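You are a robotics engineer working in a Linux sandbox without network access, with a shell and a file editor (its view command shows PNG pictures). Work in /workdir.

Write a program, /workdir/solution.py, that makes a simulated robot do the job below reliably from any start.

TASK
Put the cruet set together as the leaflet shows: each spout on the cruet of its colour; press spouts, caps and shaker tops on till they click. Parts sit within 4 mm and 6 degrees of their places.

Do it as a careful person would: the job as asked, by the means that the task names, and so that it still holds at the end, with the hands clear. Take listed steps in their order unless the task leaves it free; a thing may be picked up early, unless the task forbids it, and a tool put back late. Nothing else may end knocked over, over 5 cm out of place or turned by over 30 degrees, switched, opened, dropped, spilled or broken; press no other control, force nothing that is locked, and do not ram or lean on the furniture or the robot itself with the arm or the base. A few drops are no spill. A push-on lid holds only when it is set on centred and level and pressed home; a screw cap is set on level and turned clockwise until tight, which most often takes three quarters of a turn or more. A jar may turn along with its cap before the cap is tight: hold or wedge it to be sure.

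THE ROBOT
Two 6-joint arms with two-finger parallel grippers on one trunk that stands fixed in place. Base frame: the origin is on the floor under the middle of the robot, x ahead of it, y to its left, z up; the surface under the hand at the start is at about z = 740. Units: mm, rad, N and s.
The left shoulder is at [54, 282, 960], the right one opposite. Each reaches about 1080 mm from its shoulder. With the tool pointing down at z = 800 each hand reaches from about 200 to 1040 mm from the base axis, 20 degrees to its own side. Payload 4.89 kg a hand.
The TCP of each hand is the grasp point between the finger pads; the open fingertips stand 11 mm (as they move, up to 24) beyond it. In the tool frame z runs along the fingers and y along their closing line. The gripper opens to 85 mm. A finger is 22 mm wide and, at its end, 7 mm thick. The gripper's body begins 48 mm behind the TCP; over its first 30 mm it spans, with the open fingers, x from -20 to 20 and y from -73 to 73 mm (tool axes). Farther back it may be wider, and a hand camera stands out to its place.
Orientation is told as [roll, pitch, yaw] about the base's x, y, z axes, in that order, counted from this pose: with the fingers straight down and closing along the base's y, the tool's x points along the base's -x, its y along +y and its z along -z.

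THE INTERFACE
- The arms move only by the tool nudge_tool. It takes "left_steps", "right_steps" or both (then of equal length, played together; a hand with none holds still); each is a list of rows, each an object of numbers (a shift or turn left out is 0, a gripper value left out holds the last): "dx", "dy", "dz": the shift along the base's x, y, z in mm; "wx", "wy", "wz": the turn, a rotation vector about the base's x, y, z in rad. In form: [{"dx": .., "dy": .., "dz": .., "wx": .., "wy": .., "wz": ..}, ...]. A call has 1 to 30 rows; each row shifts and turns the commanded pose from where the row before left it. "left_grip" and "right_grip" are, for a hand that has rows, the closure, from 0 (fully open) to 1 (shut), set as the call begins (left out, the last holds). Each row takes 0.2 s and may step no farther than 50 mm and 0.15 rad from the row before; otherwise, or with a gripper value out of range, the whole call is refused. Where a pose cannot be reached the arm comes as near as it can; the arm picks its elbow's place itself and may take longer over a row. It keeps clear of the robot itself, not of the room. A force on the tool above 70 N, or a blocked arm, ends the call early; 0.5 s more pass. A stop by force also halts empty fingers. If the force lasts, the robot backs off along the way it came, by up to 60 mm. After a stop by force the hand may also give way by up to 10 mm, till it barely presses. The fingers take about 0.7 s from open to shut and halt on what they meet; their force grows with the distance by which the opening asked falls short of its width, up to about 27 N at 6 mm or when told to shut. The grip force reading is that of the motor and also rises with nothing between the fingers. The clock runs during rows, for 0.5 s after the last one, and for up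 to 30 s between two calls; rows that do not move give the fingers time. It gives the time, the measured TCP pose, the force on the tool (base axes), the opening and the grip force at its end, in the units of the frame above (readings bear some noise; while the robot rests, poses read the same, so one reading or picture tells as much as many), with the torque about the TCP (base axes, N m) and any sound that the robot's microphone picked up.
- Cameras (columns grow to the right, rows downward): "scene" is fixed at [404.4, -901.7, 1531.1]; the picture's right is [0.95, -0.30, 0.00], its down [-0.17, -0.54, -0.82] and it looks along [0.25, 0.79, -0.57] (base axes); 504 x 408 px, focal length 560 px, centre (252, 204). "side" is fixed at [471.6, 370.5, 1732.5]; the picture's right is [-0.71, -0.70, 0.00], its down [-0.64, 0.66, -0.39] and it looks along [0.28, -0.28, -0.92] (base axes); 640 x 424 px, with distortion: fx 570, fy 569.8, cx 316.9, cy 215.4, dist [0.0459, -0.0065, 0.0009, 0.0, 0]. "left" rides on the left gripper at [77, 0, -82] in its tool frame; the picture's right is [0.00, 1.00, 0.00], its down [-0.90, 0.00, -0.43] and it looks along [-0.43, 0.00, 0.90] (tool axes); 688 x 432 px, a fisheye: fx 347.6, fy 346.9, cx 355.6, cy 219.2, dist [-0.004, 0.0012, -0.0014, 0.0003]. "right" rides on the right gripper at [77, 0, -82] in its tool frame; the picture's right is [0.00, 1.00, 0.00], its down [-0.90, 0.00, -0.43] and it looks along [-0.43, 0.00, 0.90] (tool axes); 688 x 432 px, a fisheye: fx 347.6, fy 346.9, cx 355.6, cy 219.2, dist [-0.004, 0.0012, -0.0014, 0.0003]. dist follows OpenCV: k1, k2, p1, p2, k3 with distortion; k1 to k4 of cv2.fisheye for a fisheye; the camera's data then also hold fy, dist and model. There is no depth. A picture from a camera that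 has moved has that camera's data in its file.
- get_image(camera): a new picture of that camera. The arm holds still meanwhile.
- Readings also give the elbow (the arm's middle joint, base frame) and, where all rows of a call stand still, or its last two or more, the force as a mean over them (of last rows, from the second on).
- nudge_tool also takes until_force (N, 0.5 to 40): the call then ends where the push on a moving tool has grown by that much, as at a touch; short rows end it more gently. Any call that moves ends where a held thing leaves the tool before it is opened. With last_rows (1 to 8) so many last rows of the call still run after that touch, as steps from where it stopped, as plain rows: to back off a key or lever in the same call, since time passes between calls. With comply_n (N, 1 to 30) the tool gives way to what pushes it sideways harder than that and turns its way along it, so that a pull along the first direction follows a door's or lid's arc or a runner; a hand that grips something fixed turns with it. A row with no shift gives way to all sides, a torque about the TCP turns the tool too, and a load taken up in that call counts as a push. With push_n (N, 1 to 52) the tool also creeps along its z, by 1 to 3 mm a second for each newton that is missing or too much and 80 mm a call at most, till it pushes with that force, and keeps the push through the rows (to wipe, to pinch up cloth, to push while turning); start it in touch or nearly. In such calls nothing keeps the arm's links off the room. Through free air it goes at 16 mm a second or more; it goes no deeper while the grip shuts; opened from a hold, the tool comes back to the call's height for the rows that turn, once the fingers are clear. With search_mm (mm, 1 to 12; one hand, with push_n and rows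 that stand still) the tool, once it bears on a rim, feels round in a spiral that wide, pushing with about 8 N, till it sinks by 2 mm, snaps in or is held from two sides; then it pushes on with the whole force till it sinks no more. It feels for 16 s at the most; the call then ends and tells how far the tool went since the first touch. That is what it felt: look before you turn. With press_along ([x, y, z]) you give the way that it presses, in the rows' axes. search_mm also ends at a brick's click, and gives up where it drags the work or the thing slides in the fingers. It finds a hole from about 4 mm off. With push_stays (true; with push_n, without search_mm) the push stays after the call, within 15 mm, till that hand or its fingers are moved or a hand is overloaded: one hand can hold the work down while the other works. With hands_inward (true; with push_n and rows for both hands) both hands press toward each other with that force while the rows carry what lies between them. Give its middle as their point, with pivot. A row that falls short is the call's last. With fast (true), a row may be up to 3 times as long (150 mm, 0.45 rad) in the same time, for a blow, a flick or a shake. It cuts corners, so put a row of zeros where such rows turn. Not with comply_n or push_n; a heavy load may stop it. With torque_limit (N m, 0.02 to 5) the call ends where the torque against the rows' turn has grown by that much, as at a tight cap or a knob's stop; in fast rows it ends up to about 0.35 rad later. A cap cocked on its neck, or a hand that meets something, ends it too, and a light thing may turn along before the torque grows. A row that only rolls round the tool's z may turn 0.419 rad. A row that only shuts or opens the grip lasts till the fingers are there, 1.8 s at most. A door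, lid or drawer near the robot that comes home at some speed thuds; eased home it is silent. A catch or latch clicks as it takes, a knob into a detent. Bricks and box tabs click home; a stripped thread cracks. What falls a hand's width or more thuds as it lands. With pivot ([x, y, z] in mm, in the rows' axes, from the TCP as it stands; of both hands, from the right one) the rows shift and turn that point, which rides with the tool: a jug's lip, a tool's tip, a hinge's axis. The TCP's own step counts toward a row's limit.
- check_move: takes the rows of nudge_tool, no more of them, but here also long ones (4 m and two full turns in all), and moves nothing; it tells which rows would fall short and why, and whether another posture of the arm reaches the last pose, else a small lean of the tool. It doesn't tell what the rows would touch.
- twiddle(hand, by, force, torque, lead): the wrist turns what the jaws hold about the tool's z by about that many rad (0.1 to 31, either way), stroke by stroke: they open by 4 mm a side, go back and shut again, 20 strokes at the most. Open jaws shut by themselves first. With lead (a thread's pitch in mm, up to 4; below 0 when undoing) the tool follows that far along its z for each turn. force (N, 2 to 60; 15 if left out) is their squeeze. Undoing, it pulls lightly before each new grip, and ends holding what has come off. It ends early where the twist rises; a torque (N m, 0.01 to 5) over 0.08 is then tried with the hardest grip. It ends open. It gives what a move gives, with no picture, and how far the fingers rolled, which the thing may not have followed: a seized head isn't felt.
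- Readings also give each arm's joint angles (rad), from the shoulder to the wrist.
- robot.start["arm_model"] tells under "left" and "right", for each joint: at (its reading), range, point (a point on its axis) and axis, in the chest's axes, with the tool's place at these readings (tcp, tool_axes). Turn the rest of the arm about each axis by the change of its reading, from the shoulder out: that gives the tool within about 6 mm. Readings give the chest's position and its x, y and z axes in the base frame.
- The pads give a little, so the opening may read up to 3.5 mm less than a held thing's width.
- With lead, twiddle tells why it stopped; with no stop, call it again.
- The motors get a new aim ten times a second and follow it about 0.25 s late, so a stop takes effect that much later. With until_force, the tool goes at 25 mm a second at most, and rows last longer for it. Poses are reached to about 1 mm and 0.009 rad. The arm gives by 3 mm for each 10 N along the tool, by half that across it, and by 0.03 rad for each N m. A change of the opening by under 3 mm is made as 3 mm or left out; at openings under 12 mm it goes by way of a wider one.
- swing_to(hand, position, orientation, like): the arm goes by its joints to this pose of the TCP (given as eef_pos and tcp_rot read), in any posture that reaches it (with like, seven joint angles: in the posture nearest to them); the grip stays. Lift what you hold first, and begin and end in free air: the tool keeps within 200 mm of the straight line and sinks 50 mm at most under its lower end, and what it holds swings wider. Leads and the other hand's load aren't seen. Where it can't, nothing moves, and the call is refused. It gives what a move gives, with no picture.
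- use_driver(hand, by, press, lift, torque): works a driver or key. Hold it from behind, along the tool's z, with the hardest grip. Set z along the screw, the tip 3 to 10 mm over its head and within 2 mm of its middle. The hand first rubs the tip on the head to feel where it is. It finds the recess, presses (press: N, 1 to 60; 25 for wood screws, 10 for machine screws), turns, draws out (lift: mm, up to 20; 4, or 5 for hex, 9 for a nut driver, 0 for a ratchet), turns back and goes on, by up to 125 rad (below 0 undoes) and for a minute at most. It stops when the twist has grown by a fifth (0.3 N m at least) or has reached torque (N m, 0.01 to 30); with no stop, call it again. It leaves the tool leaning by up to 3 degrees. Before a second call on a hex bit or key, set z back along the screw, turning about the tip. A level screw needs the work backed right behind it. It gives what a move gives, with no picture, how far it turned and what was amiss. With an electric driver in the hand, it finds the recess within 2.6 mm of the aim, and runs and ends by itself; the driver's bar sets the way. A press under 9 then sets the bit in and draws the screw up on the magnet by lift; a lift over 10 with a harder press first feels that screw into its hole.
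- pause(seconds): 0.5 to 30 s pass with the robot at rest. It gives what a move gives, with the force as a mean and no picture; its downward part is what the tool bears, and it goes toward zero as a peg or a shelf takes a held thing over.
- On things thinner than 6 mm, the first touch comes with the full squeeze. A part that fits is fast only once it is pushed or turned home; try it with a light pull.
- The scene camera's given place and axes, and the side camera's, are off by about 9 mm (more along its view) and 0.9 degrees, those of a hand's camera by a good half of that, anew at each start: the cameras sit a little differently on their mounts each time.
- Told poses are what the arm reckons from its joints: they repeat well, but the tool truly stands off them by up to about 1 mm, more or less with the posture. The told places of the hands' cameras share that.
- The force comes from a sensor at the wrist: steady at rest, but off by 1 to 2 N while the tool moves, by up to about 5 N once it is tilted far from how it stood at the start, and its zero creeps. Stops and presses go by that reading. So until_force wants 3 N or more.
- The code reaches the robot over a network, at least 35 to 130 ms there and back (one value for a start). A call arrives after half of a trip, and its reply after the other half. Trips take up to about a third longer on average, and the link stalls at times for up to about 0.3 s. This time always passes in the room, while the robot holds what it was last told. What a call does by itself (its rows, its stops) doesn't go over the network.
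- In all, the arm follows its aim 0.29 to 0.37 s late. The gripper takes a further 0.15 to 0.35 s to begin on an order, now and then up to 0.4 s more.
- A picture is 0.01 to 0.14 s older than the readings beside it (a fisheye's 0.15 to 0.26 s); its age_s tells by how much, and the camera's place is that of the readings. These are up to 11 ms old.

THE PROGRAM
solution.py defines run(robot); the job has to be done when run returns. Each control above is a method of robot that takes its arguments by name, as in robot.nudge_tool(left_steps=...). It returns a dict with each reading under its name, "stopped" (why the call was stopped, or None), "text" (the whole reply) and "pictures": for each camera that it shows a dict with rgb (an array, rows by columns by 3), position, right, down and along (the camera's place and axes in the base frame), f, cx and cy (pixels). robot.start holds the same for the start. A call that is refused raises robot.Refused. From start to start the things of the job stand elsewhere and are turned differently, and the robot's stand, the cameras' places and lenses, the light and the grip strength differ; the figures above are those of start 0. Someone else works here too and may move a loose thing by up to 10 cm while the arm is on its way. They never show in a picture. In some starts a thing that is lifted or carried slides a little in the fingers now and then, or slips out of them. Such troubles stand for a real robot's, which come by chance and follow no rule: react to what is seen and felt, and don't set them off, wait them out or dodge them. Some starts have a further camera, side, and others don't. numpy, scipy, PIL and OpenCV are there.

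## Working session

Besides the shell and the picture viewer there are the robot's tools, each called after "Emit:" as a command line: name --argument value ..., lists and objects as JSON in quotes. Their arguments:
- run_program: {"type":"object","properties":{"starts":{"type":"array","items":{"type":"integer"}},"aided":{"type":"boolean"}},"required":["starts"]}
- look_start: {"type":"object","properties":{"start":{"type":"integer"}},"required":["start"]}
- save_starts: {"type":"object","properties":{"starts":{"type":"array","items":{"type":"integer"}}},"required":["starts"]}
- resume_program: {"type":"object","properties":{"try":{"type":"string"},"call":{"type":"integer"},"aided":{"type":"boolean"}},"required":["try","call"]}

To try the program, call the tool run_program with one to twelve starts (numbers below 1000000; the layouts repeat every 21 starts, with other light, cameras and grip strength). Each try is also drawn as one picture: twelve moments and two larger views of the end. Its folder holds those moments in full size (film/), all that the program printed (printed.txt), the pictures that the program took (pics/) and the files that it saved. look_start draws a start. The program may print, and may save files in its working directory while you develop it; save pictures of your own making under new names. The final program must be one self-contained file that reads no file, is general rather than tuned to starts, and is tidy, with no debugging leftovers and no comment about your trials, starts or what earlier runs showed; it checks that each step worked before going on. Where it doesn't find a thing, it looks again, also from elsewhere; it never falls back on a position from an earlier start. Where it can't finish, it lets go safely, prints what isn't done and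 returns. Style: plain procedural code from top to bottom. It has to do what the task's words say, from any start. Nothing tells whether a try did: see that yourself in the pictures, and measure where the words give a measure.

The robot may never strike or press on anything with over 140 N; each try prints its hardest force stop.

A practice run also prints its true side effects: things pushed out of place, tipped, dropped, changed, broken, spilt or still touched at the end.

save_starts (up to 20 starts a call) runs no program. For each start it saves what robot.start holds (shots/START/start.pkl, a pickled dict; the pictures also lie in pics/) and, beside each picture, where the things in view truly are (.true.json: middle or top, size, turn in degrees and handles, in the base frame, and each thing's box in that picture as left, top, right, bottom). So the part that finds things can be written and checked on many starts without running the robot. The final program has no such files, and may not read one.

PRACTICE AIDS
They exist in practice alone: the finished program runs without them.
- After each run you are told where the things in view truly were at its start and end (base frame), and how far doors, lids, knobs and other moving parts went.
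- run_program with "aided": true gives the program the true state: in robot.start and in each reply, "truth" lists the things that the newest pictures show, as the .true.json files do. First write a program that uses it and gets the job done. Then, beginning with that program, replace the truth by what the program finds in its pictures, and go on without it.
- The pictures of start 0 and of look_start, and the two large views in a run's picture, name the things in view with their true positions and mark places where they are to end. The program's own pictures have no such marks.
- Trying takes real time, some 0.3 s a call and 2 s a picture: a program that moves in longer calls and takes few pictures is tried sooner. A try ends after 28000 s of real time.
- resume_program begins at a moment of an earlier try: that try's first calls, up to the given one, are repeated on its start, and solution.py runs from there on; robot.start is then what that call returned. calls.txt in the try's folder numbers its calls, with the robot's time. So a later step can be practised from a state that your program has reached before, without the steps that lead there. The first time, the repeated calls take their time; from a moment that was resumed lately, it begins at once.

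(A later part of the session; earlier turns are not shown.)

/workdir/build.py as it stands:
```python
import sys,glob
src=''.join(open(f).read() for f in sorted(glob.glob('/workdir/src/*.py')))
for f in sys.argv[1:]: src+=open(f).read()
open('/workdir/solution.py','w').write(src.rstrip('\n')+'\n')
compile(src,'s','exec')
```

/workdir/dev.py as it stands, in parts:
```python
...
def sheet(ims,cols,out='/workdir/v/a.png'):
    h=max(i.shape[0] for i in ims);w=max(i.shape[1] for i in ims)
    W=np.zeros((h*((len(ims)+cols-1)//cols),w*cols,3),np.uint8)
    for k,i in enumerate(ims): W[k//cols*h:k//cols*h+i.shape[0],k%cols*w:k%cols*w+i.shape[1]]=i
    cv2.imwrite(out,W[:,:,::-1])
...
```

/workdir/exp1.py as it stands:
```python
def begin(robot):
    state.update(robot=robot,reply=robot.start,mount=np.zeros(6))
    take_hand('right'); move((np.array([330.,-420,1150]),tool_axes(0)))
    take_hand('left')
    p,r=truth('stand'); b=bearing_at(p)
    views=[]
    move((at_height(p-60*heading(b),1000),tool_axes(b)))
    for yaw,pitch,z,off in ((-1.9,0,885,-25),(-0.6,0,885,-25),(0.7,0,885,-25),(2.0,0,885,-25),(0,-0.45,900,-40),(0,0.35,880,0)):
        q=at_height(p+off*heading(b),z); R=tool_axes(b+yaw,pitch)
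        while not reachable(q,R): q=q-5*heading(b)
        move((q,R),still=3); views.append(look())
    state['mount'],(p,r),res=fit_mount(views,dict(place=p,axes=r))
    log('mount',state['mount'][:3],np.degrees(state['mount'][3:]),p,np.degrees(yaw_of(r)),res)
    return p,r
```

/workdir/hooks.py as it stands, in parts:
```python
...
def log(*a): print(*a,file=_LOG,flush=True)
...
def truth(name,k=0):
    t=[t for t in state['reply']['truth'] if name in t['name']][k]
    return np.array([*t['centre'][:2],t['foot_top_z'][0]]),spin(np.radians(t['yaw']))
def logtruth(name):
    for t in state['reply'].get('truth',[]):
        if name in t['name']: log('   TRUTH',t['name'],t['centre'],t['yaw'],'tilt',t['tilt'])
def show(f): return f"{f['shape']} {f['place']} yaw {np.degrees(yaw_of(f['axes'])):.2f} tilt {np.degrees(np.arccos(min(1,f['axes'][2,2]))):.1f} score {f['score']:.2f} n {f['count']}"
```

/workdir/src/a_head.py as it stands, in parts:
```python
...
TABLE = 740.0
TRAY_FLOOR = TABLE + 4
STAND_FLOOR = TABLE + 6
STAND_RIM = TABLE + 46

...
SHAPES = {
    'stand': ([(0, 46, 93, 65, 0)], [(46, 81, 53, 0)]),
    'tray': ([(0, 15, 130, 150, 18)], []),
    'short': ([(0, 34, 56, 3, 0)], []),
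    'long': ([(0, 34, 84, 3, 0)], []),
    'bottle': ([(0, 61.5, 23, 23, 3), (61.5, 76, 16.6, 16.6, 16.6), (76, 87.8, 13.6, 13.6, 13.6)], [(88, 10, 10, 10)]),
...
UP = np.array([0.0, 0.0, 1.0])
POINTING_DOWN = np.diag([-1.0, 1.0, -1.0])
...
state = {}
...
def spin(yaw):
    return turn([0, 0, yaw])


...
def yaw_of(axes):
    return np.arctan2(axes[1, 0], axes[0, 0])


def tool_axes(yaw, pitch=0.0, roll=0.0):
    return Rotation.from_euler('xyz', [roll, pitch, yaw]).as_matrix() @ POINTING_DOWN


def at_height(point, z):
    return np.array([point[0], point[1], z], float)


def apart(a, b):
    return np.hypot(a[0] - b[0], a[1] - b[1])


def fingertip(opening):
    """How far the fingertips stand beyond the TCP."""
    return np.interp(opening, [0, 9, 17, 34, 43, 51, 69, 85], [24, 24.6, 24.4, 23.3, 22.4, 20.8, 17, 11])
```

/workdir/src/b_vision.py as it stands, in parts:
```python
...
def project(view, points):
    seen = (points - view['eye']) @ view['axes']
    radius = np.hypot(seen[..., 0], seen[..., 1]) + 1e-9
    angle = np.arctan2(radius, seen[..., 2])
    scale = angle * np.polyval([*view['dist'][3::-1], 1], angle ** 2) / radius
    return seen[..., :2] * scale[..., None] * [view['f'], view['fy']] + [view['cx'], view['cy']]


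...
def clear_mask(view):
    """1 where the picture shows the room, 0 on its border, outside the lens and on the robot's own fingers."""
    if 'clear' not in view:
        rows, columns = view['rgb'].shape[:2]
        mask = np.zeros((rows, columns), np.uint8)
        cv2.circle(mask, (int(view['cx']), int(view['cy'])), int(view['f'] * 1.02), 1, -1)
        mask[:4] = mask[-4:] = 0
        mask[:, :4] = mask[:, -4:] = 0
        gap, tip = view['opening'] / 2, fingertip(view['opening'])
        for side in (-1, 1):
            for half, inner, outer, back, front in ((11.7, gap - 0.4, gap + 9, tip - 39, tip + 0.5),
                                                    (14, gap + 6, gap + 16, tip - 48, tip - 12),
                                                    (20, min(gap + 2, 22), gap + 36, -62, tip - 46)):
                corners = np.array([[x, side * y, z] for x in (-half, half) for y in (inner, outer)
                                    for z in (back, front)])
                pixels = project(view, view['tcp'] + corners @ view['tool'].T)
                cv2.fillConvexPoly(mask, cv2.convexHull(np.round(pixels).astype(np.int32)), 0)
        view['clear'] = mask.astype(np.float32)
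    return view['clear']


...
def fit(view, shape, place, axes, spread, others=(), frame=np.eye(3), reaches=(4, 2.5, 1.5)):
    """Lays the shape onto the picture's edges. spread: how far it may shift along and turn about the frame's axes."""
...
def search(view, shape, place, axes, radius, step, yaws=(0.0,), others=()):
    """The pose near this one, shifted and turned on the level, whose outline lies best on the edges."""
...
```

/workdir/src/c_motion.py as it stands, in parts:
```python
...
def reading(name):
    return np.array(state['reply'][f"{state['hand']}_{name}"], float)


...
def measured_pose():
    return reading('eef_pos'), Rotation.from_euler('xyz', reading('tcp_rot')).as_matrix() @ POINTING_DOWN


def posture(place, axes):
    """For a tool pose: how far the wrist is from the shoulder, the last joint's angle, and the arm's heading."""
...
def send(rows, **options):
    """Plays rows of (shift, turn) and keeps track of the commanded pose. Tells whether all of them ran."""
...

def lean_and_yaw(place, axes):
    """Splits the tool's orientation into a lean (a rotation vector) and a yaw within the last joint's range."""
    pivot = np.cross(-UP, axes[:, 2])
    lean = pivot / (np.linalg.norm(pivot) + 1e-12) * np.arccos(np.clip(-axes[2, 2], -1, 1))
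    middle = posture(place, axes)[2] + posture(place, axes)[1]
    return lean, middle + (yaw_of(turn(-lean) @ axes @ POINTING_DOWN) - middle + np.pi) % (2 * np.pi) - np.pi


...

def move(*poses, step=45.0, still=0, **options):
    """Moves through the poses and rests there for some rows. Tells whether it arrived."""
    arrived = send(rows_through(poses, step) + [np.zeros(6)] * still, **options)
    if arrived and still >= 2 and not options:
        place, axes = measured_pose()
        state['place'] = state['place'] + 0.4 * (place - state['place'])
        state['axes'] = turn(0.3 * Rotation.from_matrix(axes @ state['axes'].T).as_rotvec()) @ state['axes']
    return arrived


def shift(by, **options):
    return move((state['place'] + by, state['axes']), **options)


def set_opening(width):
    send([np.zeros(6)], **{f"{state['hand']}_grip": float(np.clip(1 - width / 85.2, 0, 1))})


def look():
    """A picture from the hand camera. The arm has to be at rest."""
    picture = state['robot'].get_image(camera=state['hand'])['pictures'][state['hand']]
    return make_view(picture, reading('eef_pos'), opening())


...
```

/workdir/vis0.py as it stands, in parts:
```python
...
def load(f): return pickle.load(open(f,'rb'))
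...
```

View /workdir/v/a.png

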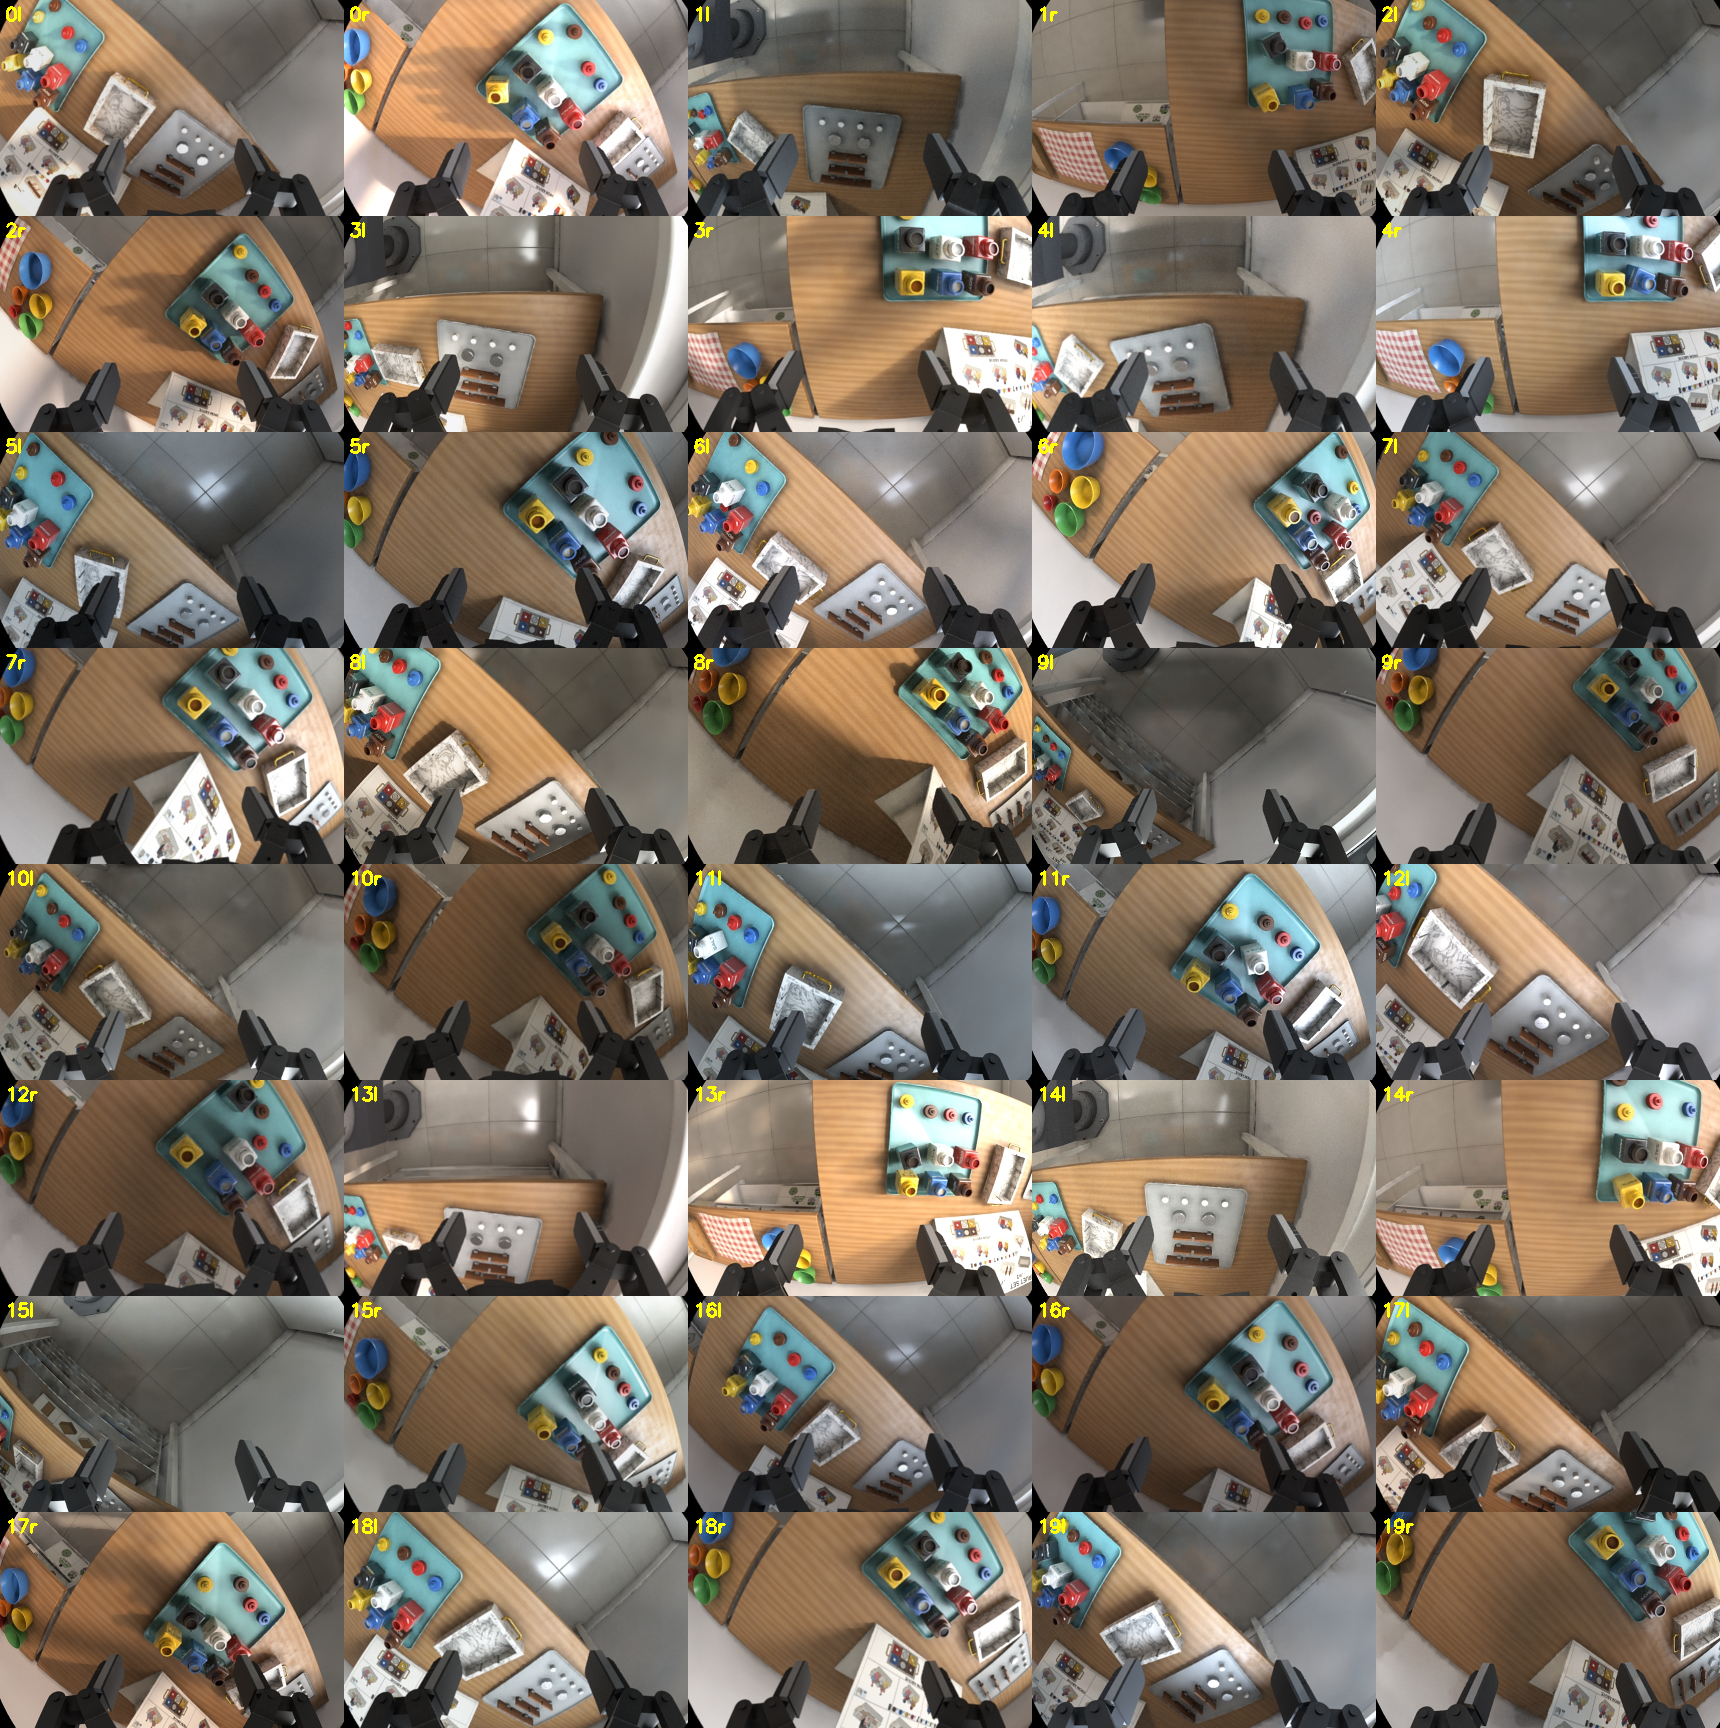

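```bash
cd /workdir; cat > /tmp/t.py <<'E'
import sys; sys.path.insert(0,'/workdir')
from dev import *
pts={'0r':(553,180),'1r':(1322,156),'2r':(198,392),'3r':(968,342),'4r':(1665,350),'5r':(545,630),'6l':(733,585),'7l':(1432,570),'7r':(210,795),'8l':(380,790),'9r':(1597,795),'10r':(555,1022),'11r':(1255,1058),'12r':(205,1268),'13r':(970,1225),'14r':(1668,1462),'15r':(565,1495),'16l':(730,1478),'17l':(1408,1490),'18r':(950,1655),'19r':(1600,1672)}
ims=[]
for k,(x,y) in pts.items():
    cam={'l':'left','r':'right'}[k[-1]]
    im=cv2.imread(f'/workdir/shots/{k[:-1]}/pics/000_{cam}.png')[:,:,::-1].copy()
    c=cv2.getRectSubPix(im,(80,80),(float(x%344*2),float(y%216*2)))
    c=cv2.resize(c,None,fx=2.5,fy=2.5,interpolation=cv2.INTER_CUBIC)
    cv2.putText(c,k,(5,20),0,.6,(255,0,255),2); ims.append(c)
sheet(ims,7)
E
python3 /tmp/t.py
```

```text
(no output)
```

View /workdir/v/a.png

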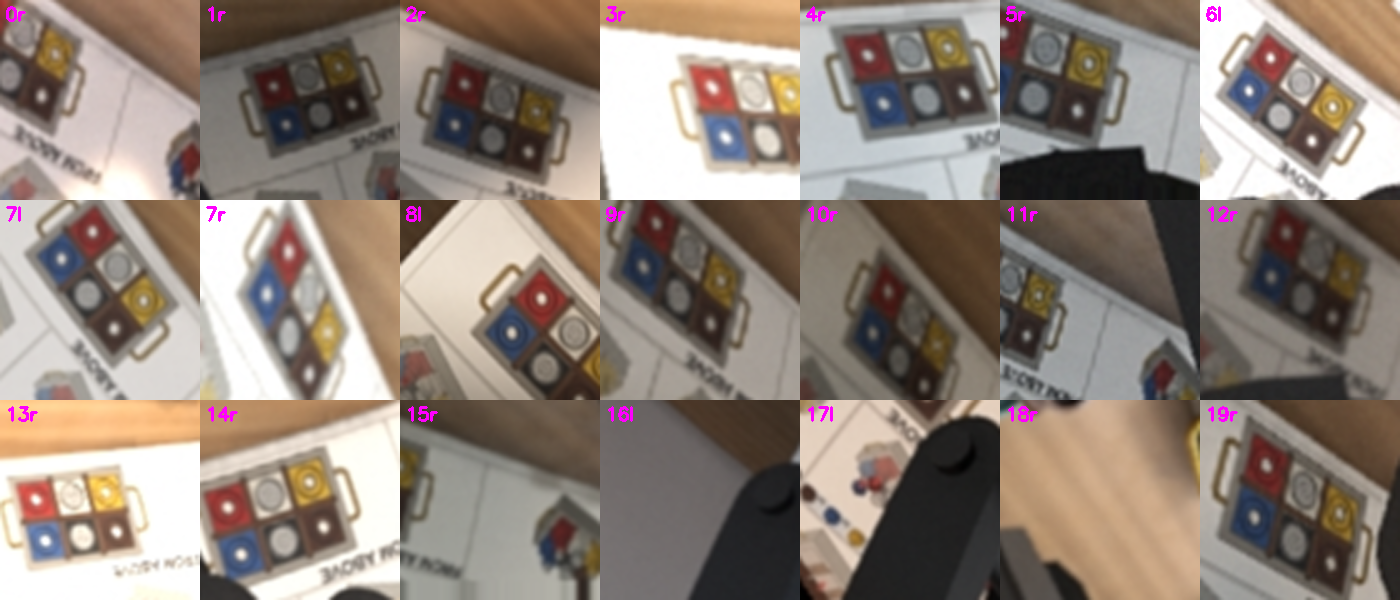

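```bash
cd /workdir
cat > /tmp/t.py <<'E'
import sys; sys.path.insert(0,'/workdir')
from dev import *
def things(k):
    T={}
    for f in glob.glob(f'/workdir/shots/{k}/pics/*.true.json'):
        for t in json.load(open(f))['things']: T[(t['name'],tuple(t['centre']))]=t
    return list(T.values())
for k in range(20):
    s=pickle.load(open(f'/workdir/shots/{k}/start.pkl','rb'))
    state['hand']='left'; state['shoulder']=np.array(s['chest position'])+s['arm_model']['left']['point'][0]
    if k==0: print(state['shoulder'],s['arm_model']['left']['range'])
    T=things(k); st=[t for t in T if 'stand' in t['name']][0]
    p=np.array(st['centre']); r=spin(np.radians(st['yaw'])); d=p-state['shoulder']
    rel=(st['yaw']-np.degrees(np.arctan2(d[1],d[0]))+90)%180-90
    out=[]
    for x,yw,L in ((28,90,56),(-28,90,56),(0,0,84)):
        row=[]
        for pit in (0,15,30,45):
            best=1e9
            for sgn in (0,180):
                y=np.radians(st['yaw']+yw+sgn); R=tool_axes(y,np.radians(pit))
                g=at_height(p+r[:,0]*x,786-12+45)-R[:,2]*24.6
                best=min(best,posture(g,R)[0])
            row.append(int(best))
        out.append(row)
    bs=[int(apart(t['centre'],state['shoulder'])) for t in T if 'cruet' in t['name'] and 'stand' not in t['name'] and 'spout' not in t['name'] or 'shaker' in t['name']]
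    dv=sorted([t for t in T if 'divider' in t['name']],key=lambda t:t['name'])
    dd=np.array(dv[0]['centre'])-state['shoulder']
    print(k,p[:2],st['yaw'],'d',int(np.hypot(*d[:2])),'rel',int(rel),out,'bottle',max(bs),'div',int(np.hypot(*dd[:2])),int((dv[0]['yaw']-np.degrees(np.arctan2(dd[1],dd[0]))+90)%180-90))
E
python3 /tmp/t.py
```

```text
[ 60.1 420.  960. ] [[-2.96706, 2.96706], [-1.65806, 1.95477], [0.0, 0.0], [0.03491, 2.86234], [-1.15192, 4.76475], [-2.96706, 2.96706], [-3.05433, 3.05433]]
0 [794.  96.] 143.0 d 802 rel -13 [[675, 659, 648, 643], [729, 714, 704, 699], [702, 632, 572, 530]] bottle 861 div 1024 63
1 [443. 574.] -137.0 d 412 rel 21 [[291, 269, 257, 259], [342, 322, 311, 312], [316, 243, 177, 137]] bottle 521 div 684 42
2 [713.  14.] 169.0 d 768 rel 20 [[642, 618, 598, 585], [695, 672, 653, 641], [668, 602, 546, 509]] bottle 923 div 1047 61
3 [448. 520.] -92.0 d 400 rel 73 [[297, 221, 145, 75], [313, 241, 170, 107], [304, 283, 271, 270]] bottle 539 div 628 43
4 [430. 514.] -46.0 d 381 rel -60 [[300, 235, 178, 149], [273, 202, 136, 100], [286, 254, 233, 226]] bottle 553 div 659 61
5 [839. 172.] 164.0 d 817 rel 1 [[689, 690, 695, 705], [745, 746, 750, 760], [717, 646, 585, 544]] bottle 803 div 1045 52
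6 [863.  18.] -137.0 d 898 rel 69 [[788, 721, 663, 623], [808, 742, 685, 646], [798, 773, 755, 744]] bottle 904 div 1071 55
7 [805. 136.] -151.0 d 797 rel 49 [[679, 623, 574, 538], [715, 662, 616, 581], [697, 651, 615, 593]] bottle 787 div 1045 60
8 [800.  58.] 121.0 d 823 rel -32 [[700, 661, 630, 611], [747, 710, 681, 663], [724, 664, 611, 574]] bottle 848 div 1044 51
9 [824. -20.] -64.0 d 881 rel -34 [[804, 766, 736, 717], [758, 718, 685, 666], [781, 722, 671, 635]] bottle 885 div 1067 55
10 [733.  73.] -152.0 d 757 rel 55 [[641, 581, 528, 489], [673, 616, 565, 528], [657, 617, 585, 566]] bottle 840 div 1041 58
11 [778. 175.] -30.0 d 758 rel -11 [[686, 673, 666, 663], [631, 617, 609, 606], [658, 588, 527, 484]] bottle 825 div 1061 53
12 [764.  96.] -139.0 d 775 rel 65 [[664, 597, 539, 498], [687, 622, 566, 526], [675, 646, 624, 611]] bottle 855 div 1035 55
13 [548. 509.] 175.0 d 496 rel -15 [[371, 351, 339, 336], [424, 406, 396, 394], [397, 325, 257, 204]] bottle 574 div 681 48
14 [486. 563.] -24.0 d 449 rel -42 [[372, 324, 286, 267], [332, 278, 234, 213], [352, 298, 250, 212]] bottle 515 div 671 43
15 [787. -67.] 146.0 d 875 rel 0 [[747, 747, 751, 758], [802, 803, 807, 814], [775, 704, 643, 602]] bottle 930 div 1002 42
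16 [756.  72.] 132.0 d 778 rel -21 [[652, 626, 606, 595], [704, 679, 661, 651], [678, 611, 553, 512]] bottle 804 div 1009 64
17 [832.  31.] -58.0 d 864 rel -31 [[788, 753, 725, 708], [740, 703, 673, 655], [764, 703, 651, 613]] bottle 888 div 1061 59
18 [761.  98.] -59.0 d 771 rel -34 [[694, 656, 625, 607], [648, 607, 574, 555], [671, 612, 560, 522]] bottle 863 div 1015 57
19 [785. 122.] 114.0 d 783 rel -43 [[664, 613, 573, 548], [704, 656, 618, 595], [683, 632, 587, 553]] bottle 833 div 1034 46
```

```bash
cd /workdir; python3 - <<'E'
import re
s=open('src/a_head.py').read()
s=s.replace("STAND_FLOOR = TABLE + 6\n","STAND_FLOOR = TABLE + 12\n").replace("'tray': ([(0, 15, 130, 150, 18)], [])","'tray': ([(0, 12, 130, 150, 18)], [])")
s+='''

def hand_boxes(opening):
    """The fingers and their links as boxes in the tool frame: (x from, x to, y from, y to, z from, z to)."""
    gap, tip = opening / 2, fingertip(opening)
    boxes = [(-11.5, 11.5, gap - 0.3, gap + 8, tip - 39, tip + 0.3), (-14, 14, gap + 6, gap + 16, tip - 48, tip - 12),
             (-20, 20, min(gap + 2, 22), gap + 40, -62, tip - 46)]
    return boxes + [(a, b, -d, -c, e, f) for a, b, c, d, e, f in boxes]
'''
open('src/a_head.py','w').write(s)
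s=open('src/b_vision.py').read()
i=s.index("        gap, tip = view['opening']"); j=s.index("        view['clear'] = mask")
s=s[:i]+'''        for box in hand_boxes(view['opening']):
            corners = np.array([[x, y, z] for x in box[:2] for y in box[2:4] for z in box[4:]])
            pixels = project(view, view['tcp'] + corners @ view['tool'].T)
            cv2.fillConvexPoly(mask, cv2.convexHull(np.round(pixels).astype(np.int32)), 0)
'''+s[j:]
open('src/b_vision.py','w').write(s)
s=open('src/c_motion.py').read()
i=s.index("def lean_and_yaw"); j=s.index("def move(")
s=s[:i]+'''def angles_of(place, axes):
    """The tool's roll, pitch and yaw, with the yaw counted so that the last joint stays within its range."""
    roll, pitch, yaw = Rotation.from_matrix(axes @ POINTING_DOWN).as_euler('xyz')
    middle = sum(posture(place, axes)[1:])
    return np.array([roll, pitch, middle + (yaw - middle + np.pi) % (2 * np.pi) - np.pi])


def drawn_in(place, axes):
    """The place itself, or the nearest one toward the shoulder that the arm reaches with these axes."""
    inward = at_height(state['shoulder'] - place, 0) / apart(state['shoulder'], place)
    while posture(place, axes)[0] > 810 and apart(state['shoulder'], place) > 400:
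        place = place + 3 * inward
    return place


def rows_through(poses, step=45.0):
    """Rows that take the tool from its commanded pose through these poses in straight lines."""
    rows = []
    place, axes = state['place'], state['axes']
    for goal, goal_axes in poses:
        start, first, last = place, angles_of(place, axes), angles_of(goal, goal_axes)
        count = int(max(np.linalg.norm(goal - start) / step, np.linalg.norm(last - first) / 0.125)) + 1
        for s in np.arange(1, count + 1) / count:
            r = tool_axes(*(first + s * (last - first))[::-1])
            p = goal if s == 1 else drawn_in(start + s * (goal - start), r)
            row = np.r_[p - place, Rotation.from_matrix(r @ axes.T).as_rotvec()]
            pieces = int(max(np.linalg.norm(row[:3]) / 49, np.linalg.norm(row[3:]) / 0.148)) + 1
            rows += [row / pieces] * pieces
            place, axes = p, r
    return rows


'''+s[j:]
open('src/c_motion.py','w').write(s)
E
cat > exp3.py <<'E'
GRIPS={'short':(21,6,22),'long':(21,6,22),'bottle':(67,33,46),'top':(1.5,36,46),'spout':(1.5,36,46),'cap':(1.5,16,28)}
def height_of(shape): return max([s[1] for s in SHAPES[shape][0]]+[l[0] for l in SHAPES[shape][1]])
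def grasp_place(shape,p,R,off=0):
    tip,width,_=GRIPS[shape]
    return p+UP*(tip+11*abs(R[2,0]))-R[:,2]*fingertip(width)+off
def travel(p,R,z,**o):
    a,A=state['place'],state['axes']
    return move((drawn_in(at_height(a,max(z,a[2])),A),A),(drawn_in(at_height(p,max(z,p[2])),R),R),(p,R),**o)
def pick(shape,p,r,yawrel,pitch,off=0,radius=6):
    R=tool_axes(yaw_of(r)+yawrel,pitch); h=height_of(shape); tip,width,wide=GRIPS[shape]
    g=grasp_place(shape,p,R,r[:,0]*off)
    log('PICK',shape,posture(g,R))
    set_opening(wide)
    travel(g+UP*(h-tip+25),R,900,still=3)
    v=look(); rnd=shape in('top','spout','cap')
    f=fit(v,shape,*search(v,shape,p,r,radius,1),[3,3,0,0,0,0 if rnd else .05]); log(show(f)); log(' free z',show(fit(v,shape,f['place'],f['axes'],[3,3,3,0,0,0 if rnd else .05])))
    p,r=f['place'],f['axes']; R=tool_axes(yaw_of(r)+yawrel,pitch); g=grasp_place(shape,p,R,r[:,0]*off)
    move((g+UP*(h-tip+5),R),(g,R),step=10,still=2,until_force=8)
    set_opening(0); send([np.zeros(6)]*2)
    P,RR=measured_pose(); hp=RR.T@(p-P); hp[1]=0; hr=R.T@r
    shift(UP*20,step=6,still=3)
    held=dict(shape=shape,place=hp,axes=hr); inhand(look(),held)
    return held
def inhand(v,held):
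    f=fit(v,held['shape'],v['tcp']+v['tool']@held['place'],v['tool']@held['axes'],[1.5,.5,1.5,0.003,0.03,.003],frame=v['tool'])
    hp,hr=v['tool'].T@(f['place']-v['tcp']),v['tool'].T@f['axes']
    log('  inhand',held['place'],'->',hp,np.degrees(Rotation.from_matrix(hr@held['axes'].T).as_rotvec()),'score %.2f n %d'%(f['score'],f['count']))
    return dict(held,place=hp,axes=hr)
def put(held,target,offset,turn_by,depth,force,err=(0,0,0),others=()):
    def goal(t,h):
        R=t['axes']@spin(turn_by)@held['axes'].T
        return t['place']+t['axes']@offset-R@h['place'],R
    g,R=goal(target,held); log('PUT',posture(g,R))
    travel(g+UP*(depth+25),R,880-(R@held['place'])[2],still=3)
    v=look(); h2=inhand(v,held); hw=dict(h2,place=v['tcp']+v['tool']@h2['place'],axes=v['tool']@h2['axes'])
    t=fit(v,target['shape'],target['place'],target['axes'],[2,2,0,0,0,.02 if target['shape']!='spout' else 0],others=[hw,*others]); log('  target',show(t),t['place']-target['place'])
    g,R=goal(t,dict(held,place=(held['place']+h2['place'])/2))
    g=g+t['axes']@np.array(err,float); log('  goal',g)
    move((g+UP*(depth+4),R),step=8,still=3)
    shift(-UP*(depth+6),step=3,until_force=4); left=reading('eef_pos')[2]-g[2]; log('  left',left)
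    if left>3 and not force:
        send([np.zeros(6)]*5,push_n=10,search_mm=3,press_along=[0,0,-1]); state['place'],state['axes']=measured_pose(); log('  left',reading('eef_pos')[2]-g[2])
    if force:
        look()
        shift(-UP*(depth+6),step=2,until_force=force); log('  left',reading('eef_pos')[2]-g[2])
    set_opening(GRIPS[held['shape']][1]+9); shift(UP*45,step=15,still=3)
    v=look(); f=fit(v,held['shape'],*search(v,held['shape'],t['place']+t['axes']@offset,t['axes']@spin(turn_by),2,1,others=[t]),[2,2,4,0,0,0],others=[t,*others]); log('  RESULT',show(f),t['axes'].T@(f['place']-t['place']))
    return f
def best_yaw(shape,p,r,gp,gr,rels,turns,pitch,off=0):
    out=[]
    for rel in rels:
        R=tool_axes(yaw_of(r)+rel,pitch); a=posture(grasp_place(shape,p,R,r[:,0]*off)+UP*45,R)
        for t in turns:
            G=gr@spin(t); R=tool_axes(yaw_of(G)+rel,pitch); b=posture(grasp_place(shape,gp,R,G[:,0]*off)+UP*60,R)
            out.append((max(a[0],b[0],780)+1000*(max(abs(a[1]),abs(b[1]))>2.85)+abs(a[1]-b[1])*3+abs(b[1]),rel,t))
    log(' plan',min(out)); return min(out)[1:]
def run(robot):
    sp,sr=begin(robot); stand=dict(shape='stand',place=sp,axes=sr)
    tp,tr=truth('short')
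    tp=at_height(tp,740); back=tr[:,1]*np.sign(tr[:,1]@(tp-state['shoulder'])); by=np.arctan2(back[1],back[0])
    tr=spin(by-np.pi/2)
    rim=tp-back*148; R=tool_axes(by+np.pi/2)
    travel(at_height(rim,800),R,900,left_grip=0.75)
    shift([0,0,747+24.4-800],step=10,until_force=4)
    set_opening(0); shift(-back*80,step=10,still=2); set_opening(20); shift([0,0,100]); look(); tp=tp-back*80
    done=[]
    for shape,y,pitch,off,x,err in (('short',0,0,0,28,(0,0,0)),('short',55,.2,0,-28,(1.5,0,0)),('long',110,.5,30,0,(0,0,0))):
        p=tp+back*y+UP*4; off*=np.sign(tr[:,0]@(state['shoulder']-p))
        base=np.pi/2 if shape=='short' else 0
        rel,t=best_yaw(shape,p,tr,sp+sr@[x,0,12],sr,(0,np.pi),(base,base+np.pi),pitch,off)
        held=pick(shape,p,tr,rel,pitch,off)
        done.append(put(held,stand,np.array([x,0,12.]),t,34,0,err)); logtruth('divider')
    B={}
    for name,x,y,pitch in (('pepper',0,28,0),('salt',0,-28,-.3),('soy',-56,28,.3),('vinegar',56,28,0)):
        p,r=truth(name)
        rel,t=best_yaw('bottle',p,r,sp+sr@[x,y,12],sr,np.arange(8)*np.pi/4,np.arange(4)*np.pi/2,pitch)
        held=pick('bottle',p,r,rel,pitch)
        B[name]=put(held,stand,np.array([x,y,12.]),t,34,0,others=list(B.values())); logtruth(name)
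        B[name]['place'][2]=sp[2]+12
    for name,x,pitch in (('pepper',40,0),('salt',-40,.3)):
        p=tp+tr@[x,-55,4]
        rel,t=best_yaw('top',p,tr,B[name]['place']+UP*76,sr,np.arange(12)*np.pi/6,np.arange(4)*np.pi/2,pitch)
        put(pick('top',p,tr,rel,pitch),B[name],np.array([0,0,76.]),t,12,25)
    S={}
    for name,col,pitch in (('soy','brown',0),('vinegar','blue',-.3)):
        p,r=truth(col+' cruet spout')
        rel,t=best_yaw('spout',p,r,B[name]['place']+UP*76,sr,np.arange(12)*np.pi/6,np.arange(4)*np.pi/2,pitch)
        S[name]=put(pick('spout',p,r,rel,pitch),B[name],np.array([0,0,76.]),t,12,25); logtruth(col)
    for name,x,pitch in (('soy',25,0),('vinegar',-25,.3)):
        p=tp+tr@[x,-105,4]
        rel,t=best_yaw('cap',p,tr,S[name]['place']+UP*20,sr,np.arange(12)*np.pi/6,np.arange(4)*np.pi/2,pitch)
        put(pick('cap',p,tr,rel,pitch),S[name],np.array([0,0,20.]),t,12,20); logtruth('cap')
E
python3 build.py hooks.py exp1.py exp3.py
```

```text
(no output)
```

Emit:
run_program --starts '[0]' --aided true

```text
start 0: the program ran to its end; ended at 470 s after 238 calls; force stops 1, the hardest at 75 N; side effects: none; picture: runs/007_start0/film.png
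truly, at the start (base frame, mm): marble cruet stand middle [794.0, 96.0, 763.0], turned 143.0 degrees; short divider middle [974.0, 265.0, 761.0], turned -129.0 degrees; short divider middle [1017.0, 231.0, 761.0], turned -129.0 degrees; long divider middle [1060.0, 196.0, 761.0], turned -129.0 degrees; brown soy cruet middle [726.0, -127.0, 788.0], turned -136.0 degrees; blue vinegar cruet middle [669.0, -183.0, 788.0], turned -136.0 degrees; yellow patis cruet middle [605.0, -245.0, 788.0], turned 180.0 degrees; red ketchup cruet middle [670.0, -70.0, 788.0], turned -136.0 degrees; square salt shaker middle [613.0, -126.0, 788.0], turned -136.0 degrees; square pepper shaker middle [556.0, -181.0, 788.0], turned -136.0 degrees; brown cruet spout middle [474.0, -72.0, 760.0], turned -27.0 degrees; white spout cap middle [936.0, 391.0, 752.0], turned -129.0 degrees; blue cruet spout middle [602.0, 10.0, 760.0], turned -136.0 degrees; white spout cap middle [905.0, 352.0, 752.0], turned -129.0 degrees; yellow cruet spout middle [491.0, -139.0, 760.0], turned 55.0 degrees; white spout cap middle [874.0, 313.0, 752.0], turned -129.0 degrees
truly, at the end (base frame, mm): marble cruet stand middle [790.0, 97.0, 763.0], turned 143.0 degrees; short divider middle [767.0, 114.0, 769.0], turned -127.0 degrees; short divider middle [813.0, 80.0, 769.0], turned -127.0 degrees; long divider middle [790.0, 97.0, 769.0], turned 143.0 degrees; brown soy cruet middle [820.0, 40.0, 797.0], turned -127.0 degrees; blue vinegar cruet middle [673.0, 175.0, 777.0], turned -112.0 degrees; yellow patis cruet middle [605.0, -245.0, 788.0], turned 180.0 degrees; red ketchup cruet middle [670.0, -70.0, 788.0], turned -136.0 degrees; square salt shaker middle [808.0, 118.0, 796.0], turned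 -127.0 degrees; square pepper shaker middle [763.0, 82.0, 808.0], turned -127.0 degrees; brown cruet spout middle [822.0, 38.0, 845.0], turned 60.0 degrees; white spout cap middle [874.0, 441.0, 752.0], turned -129.0 degrees; blue cruet spout middle [709.0, 112.0, 790.0], turned 90.0 degrees; white spout cap middle [726.0, 132.0, 792.0], turned 74.0 degrees; yellow cruet spout middle [491.0, -139.0, 760.0], turned 55.0 degrees; white spout cap middle [810.0, 64.0, 824.0], turned -147.0 degrees
```

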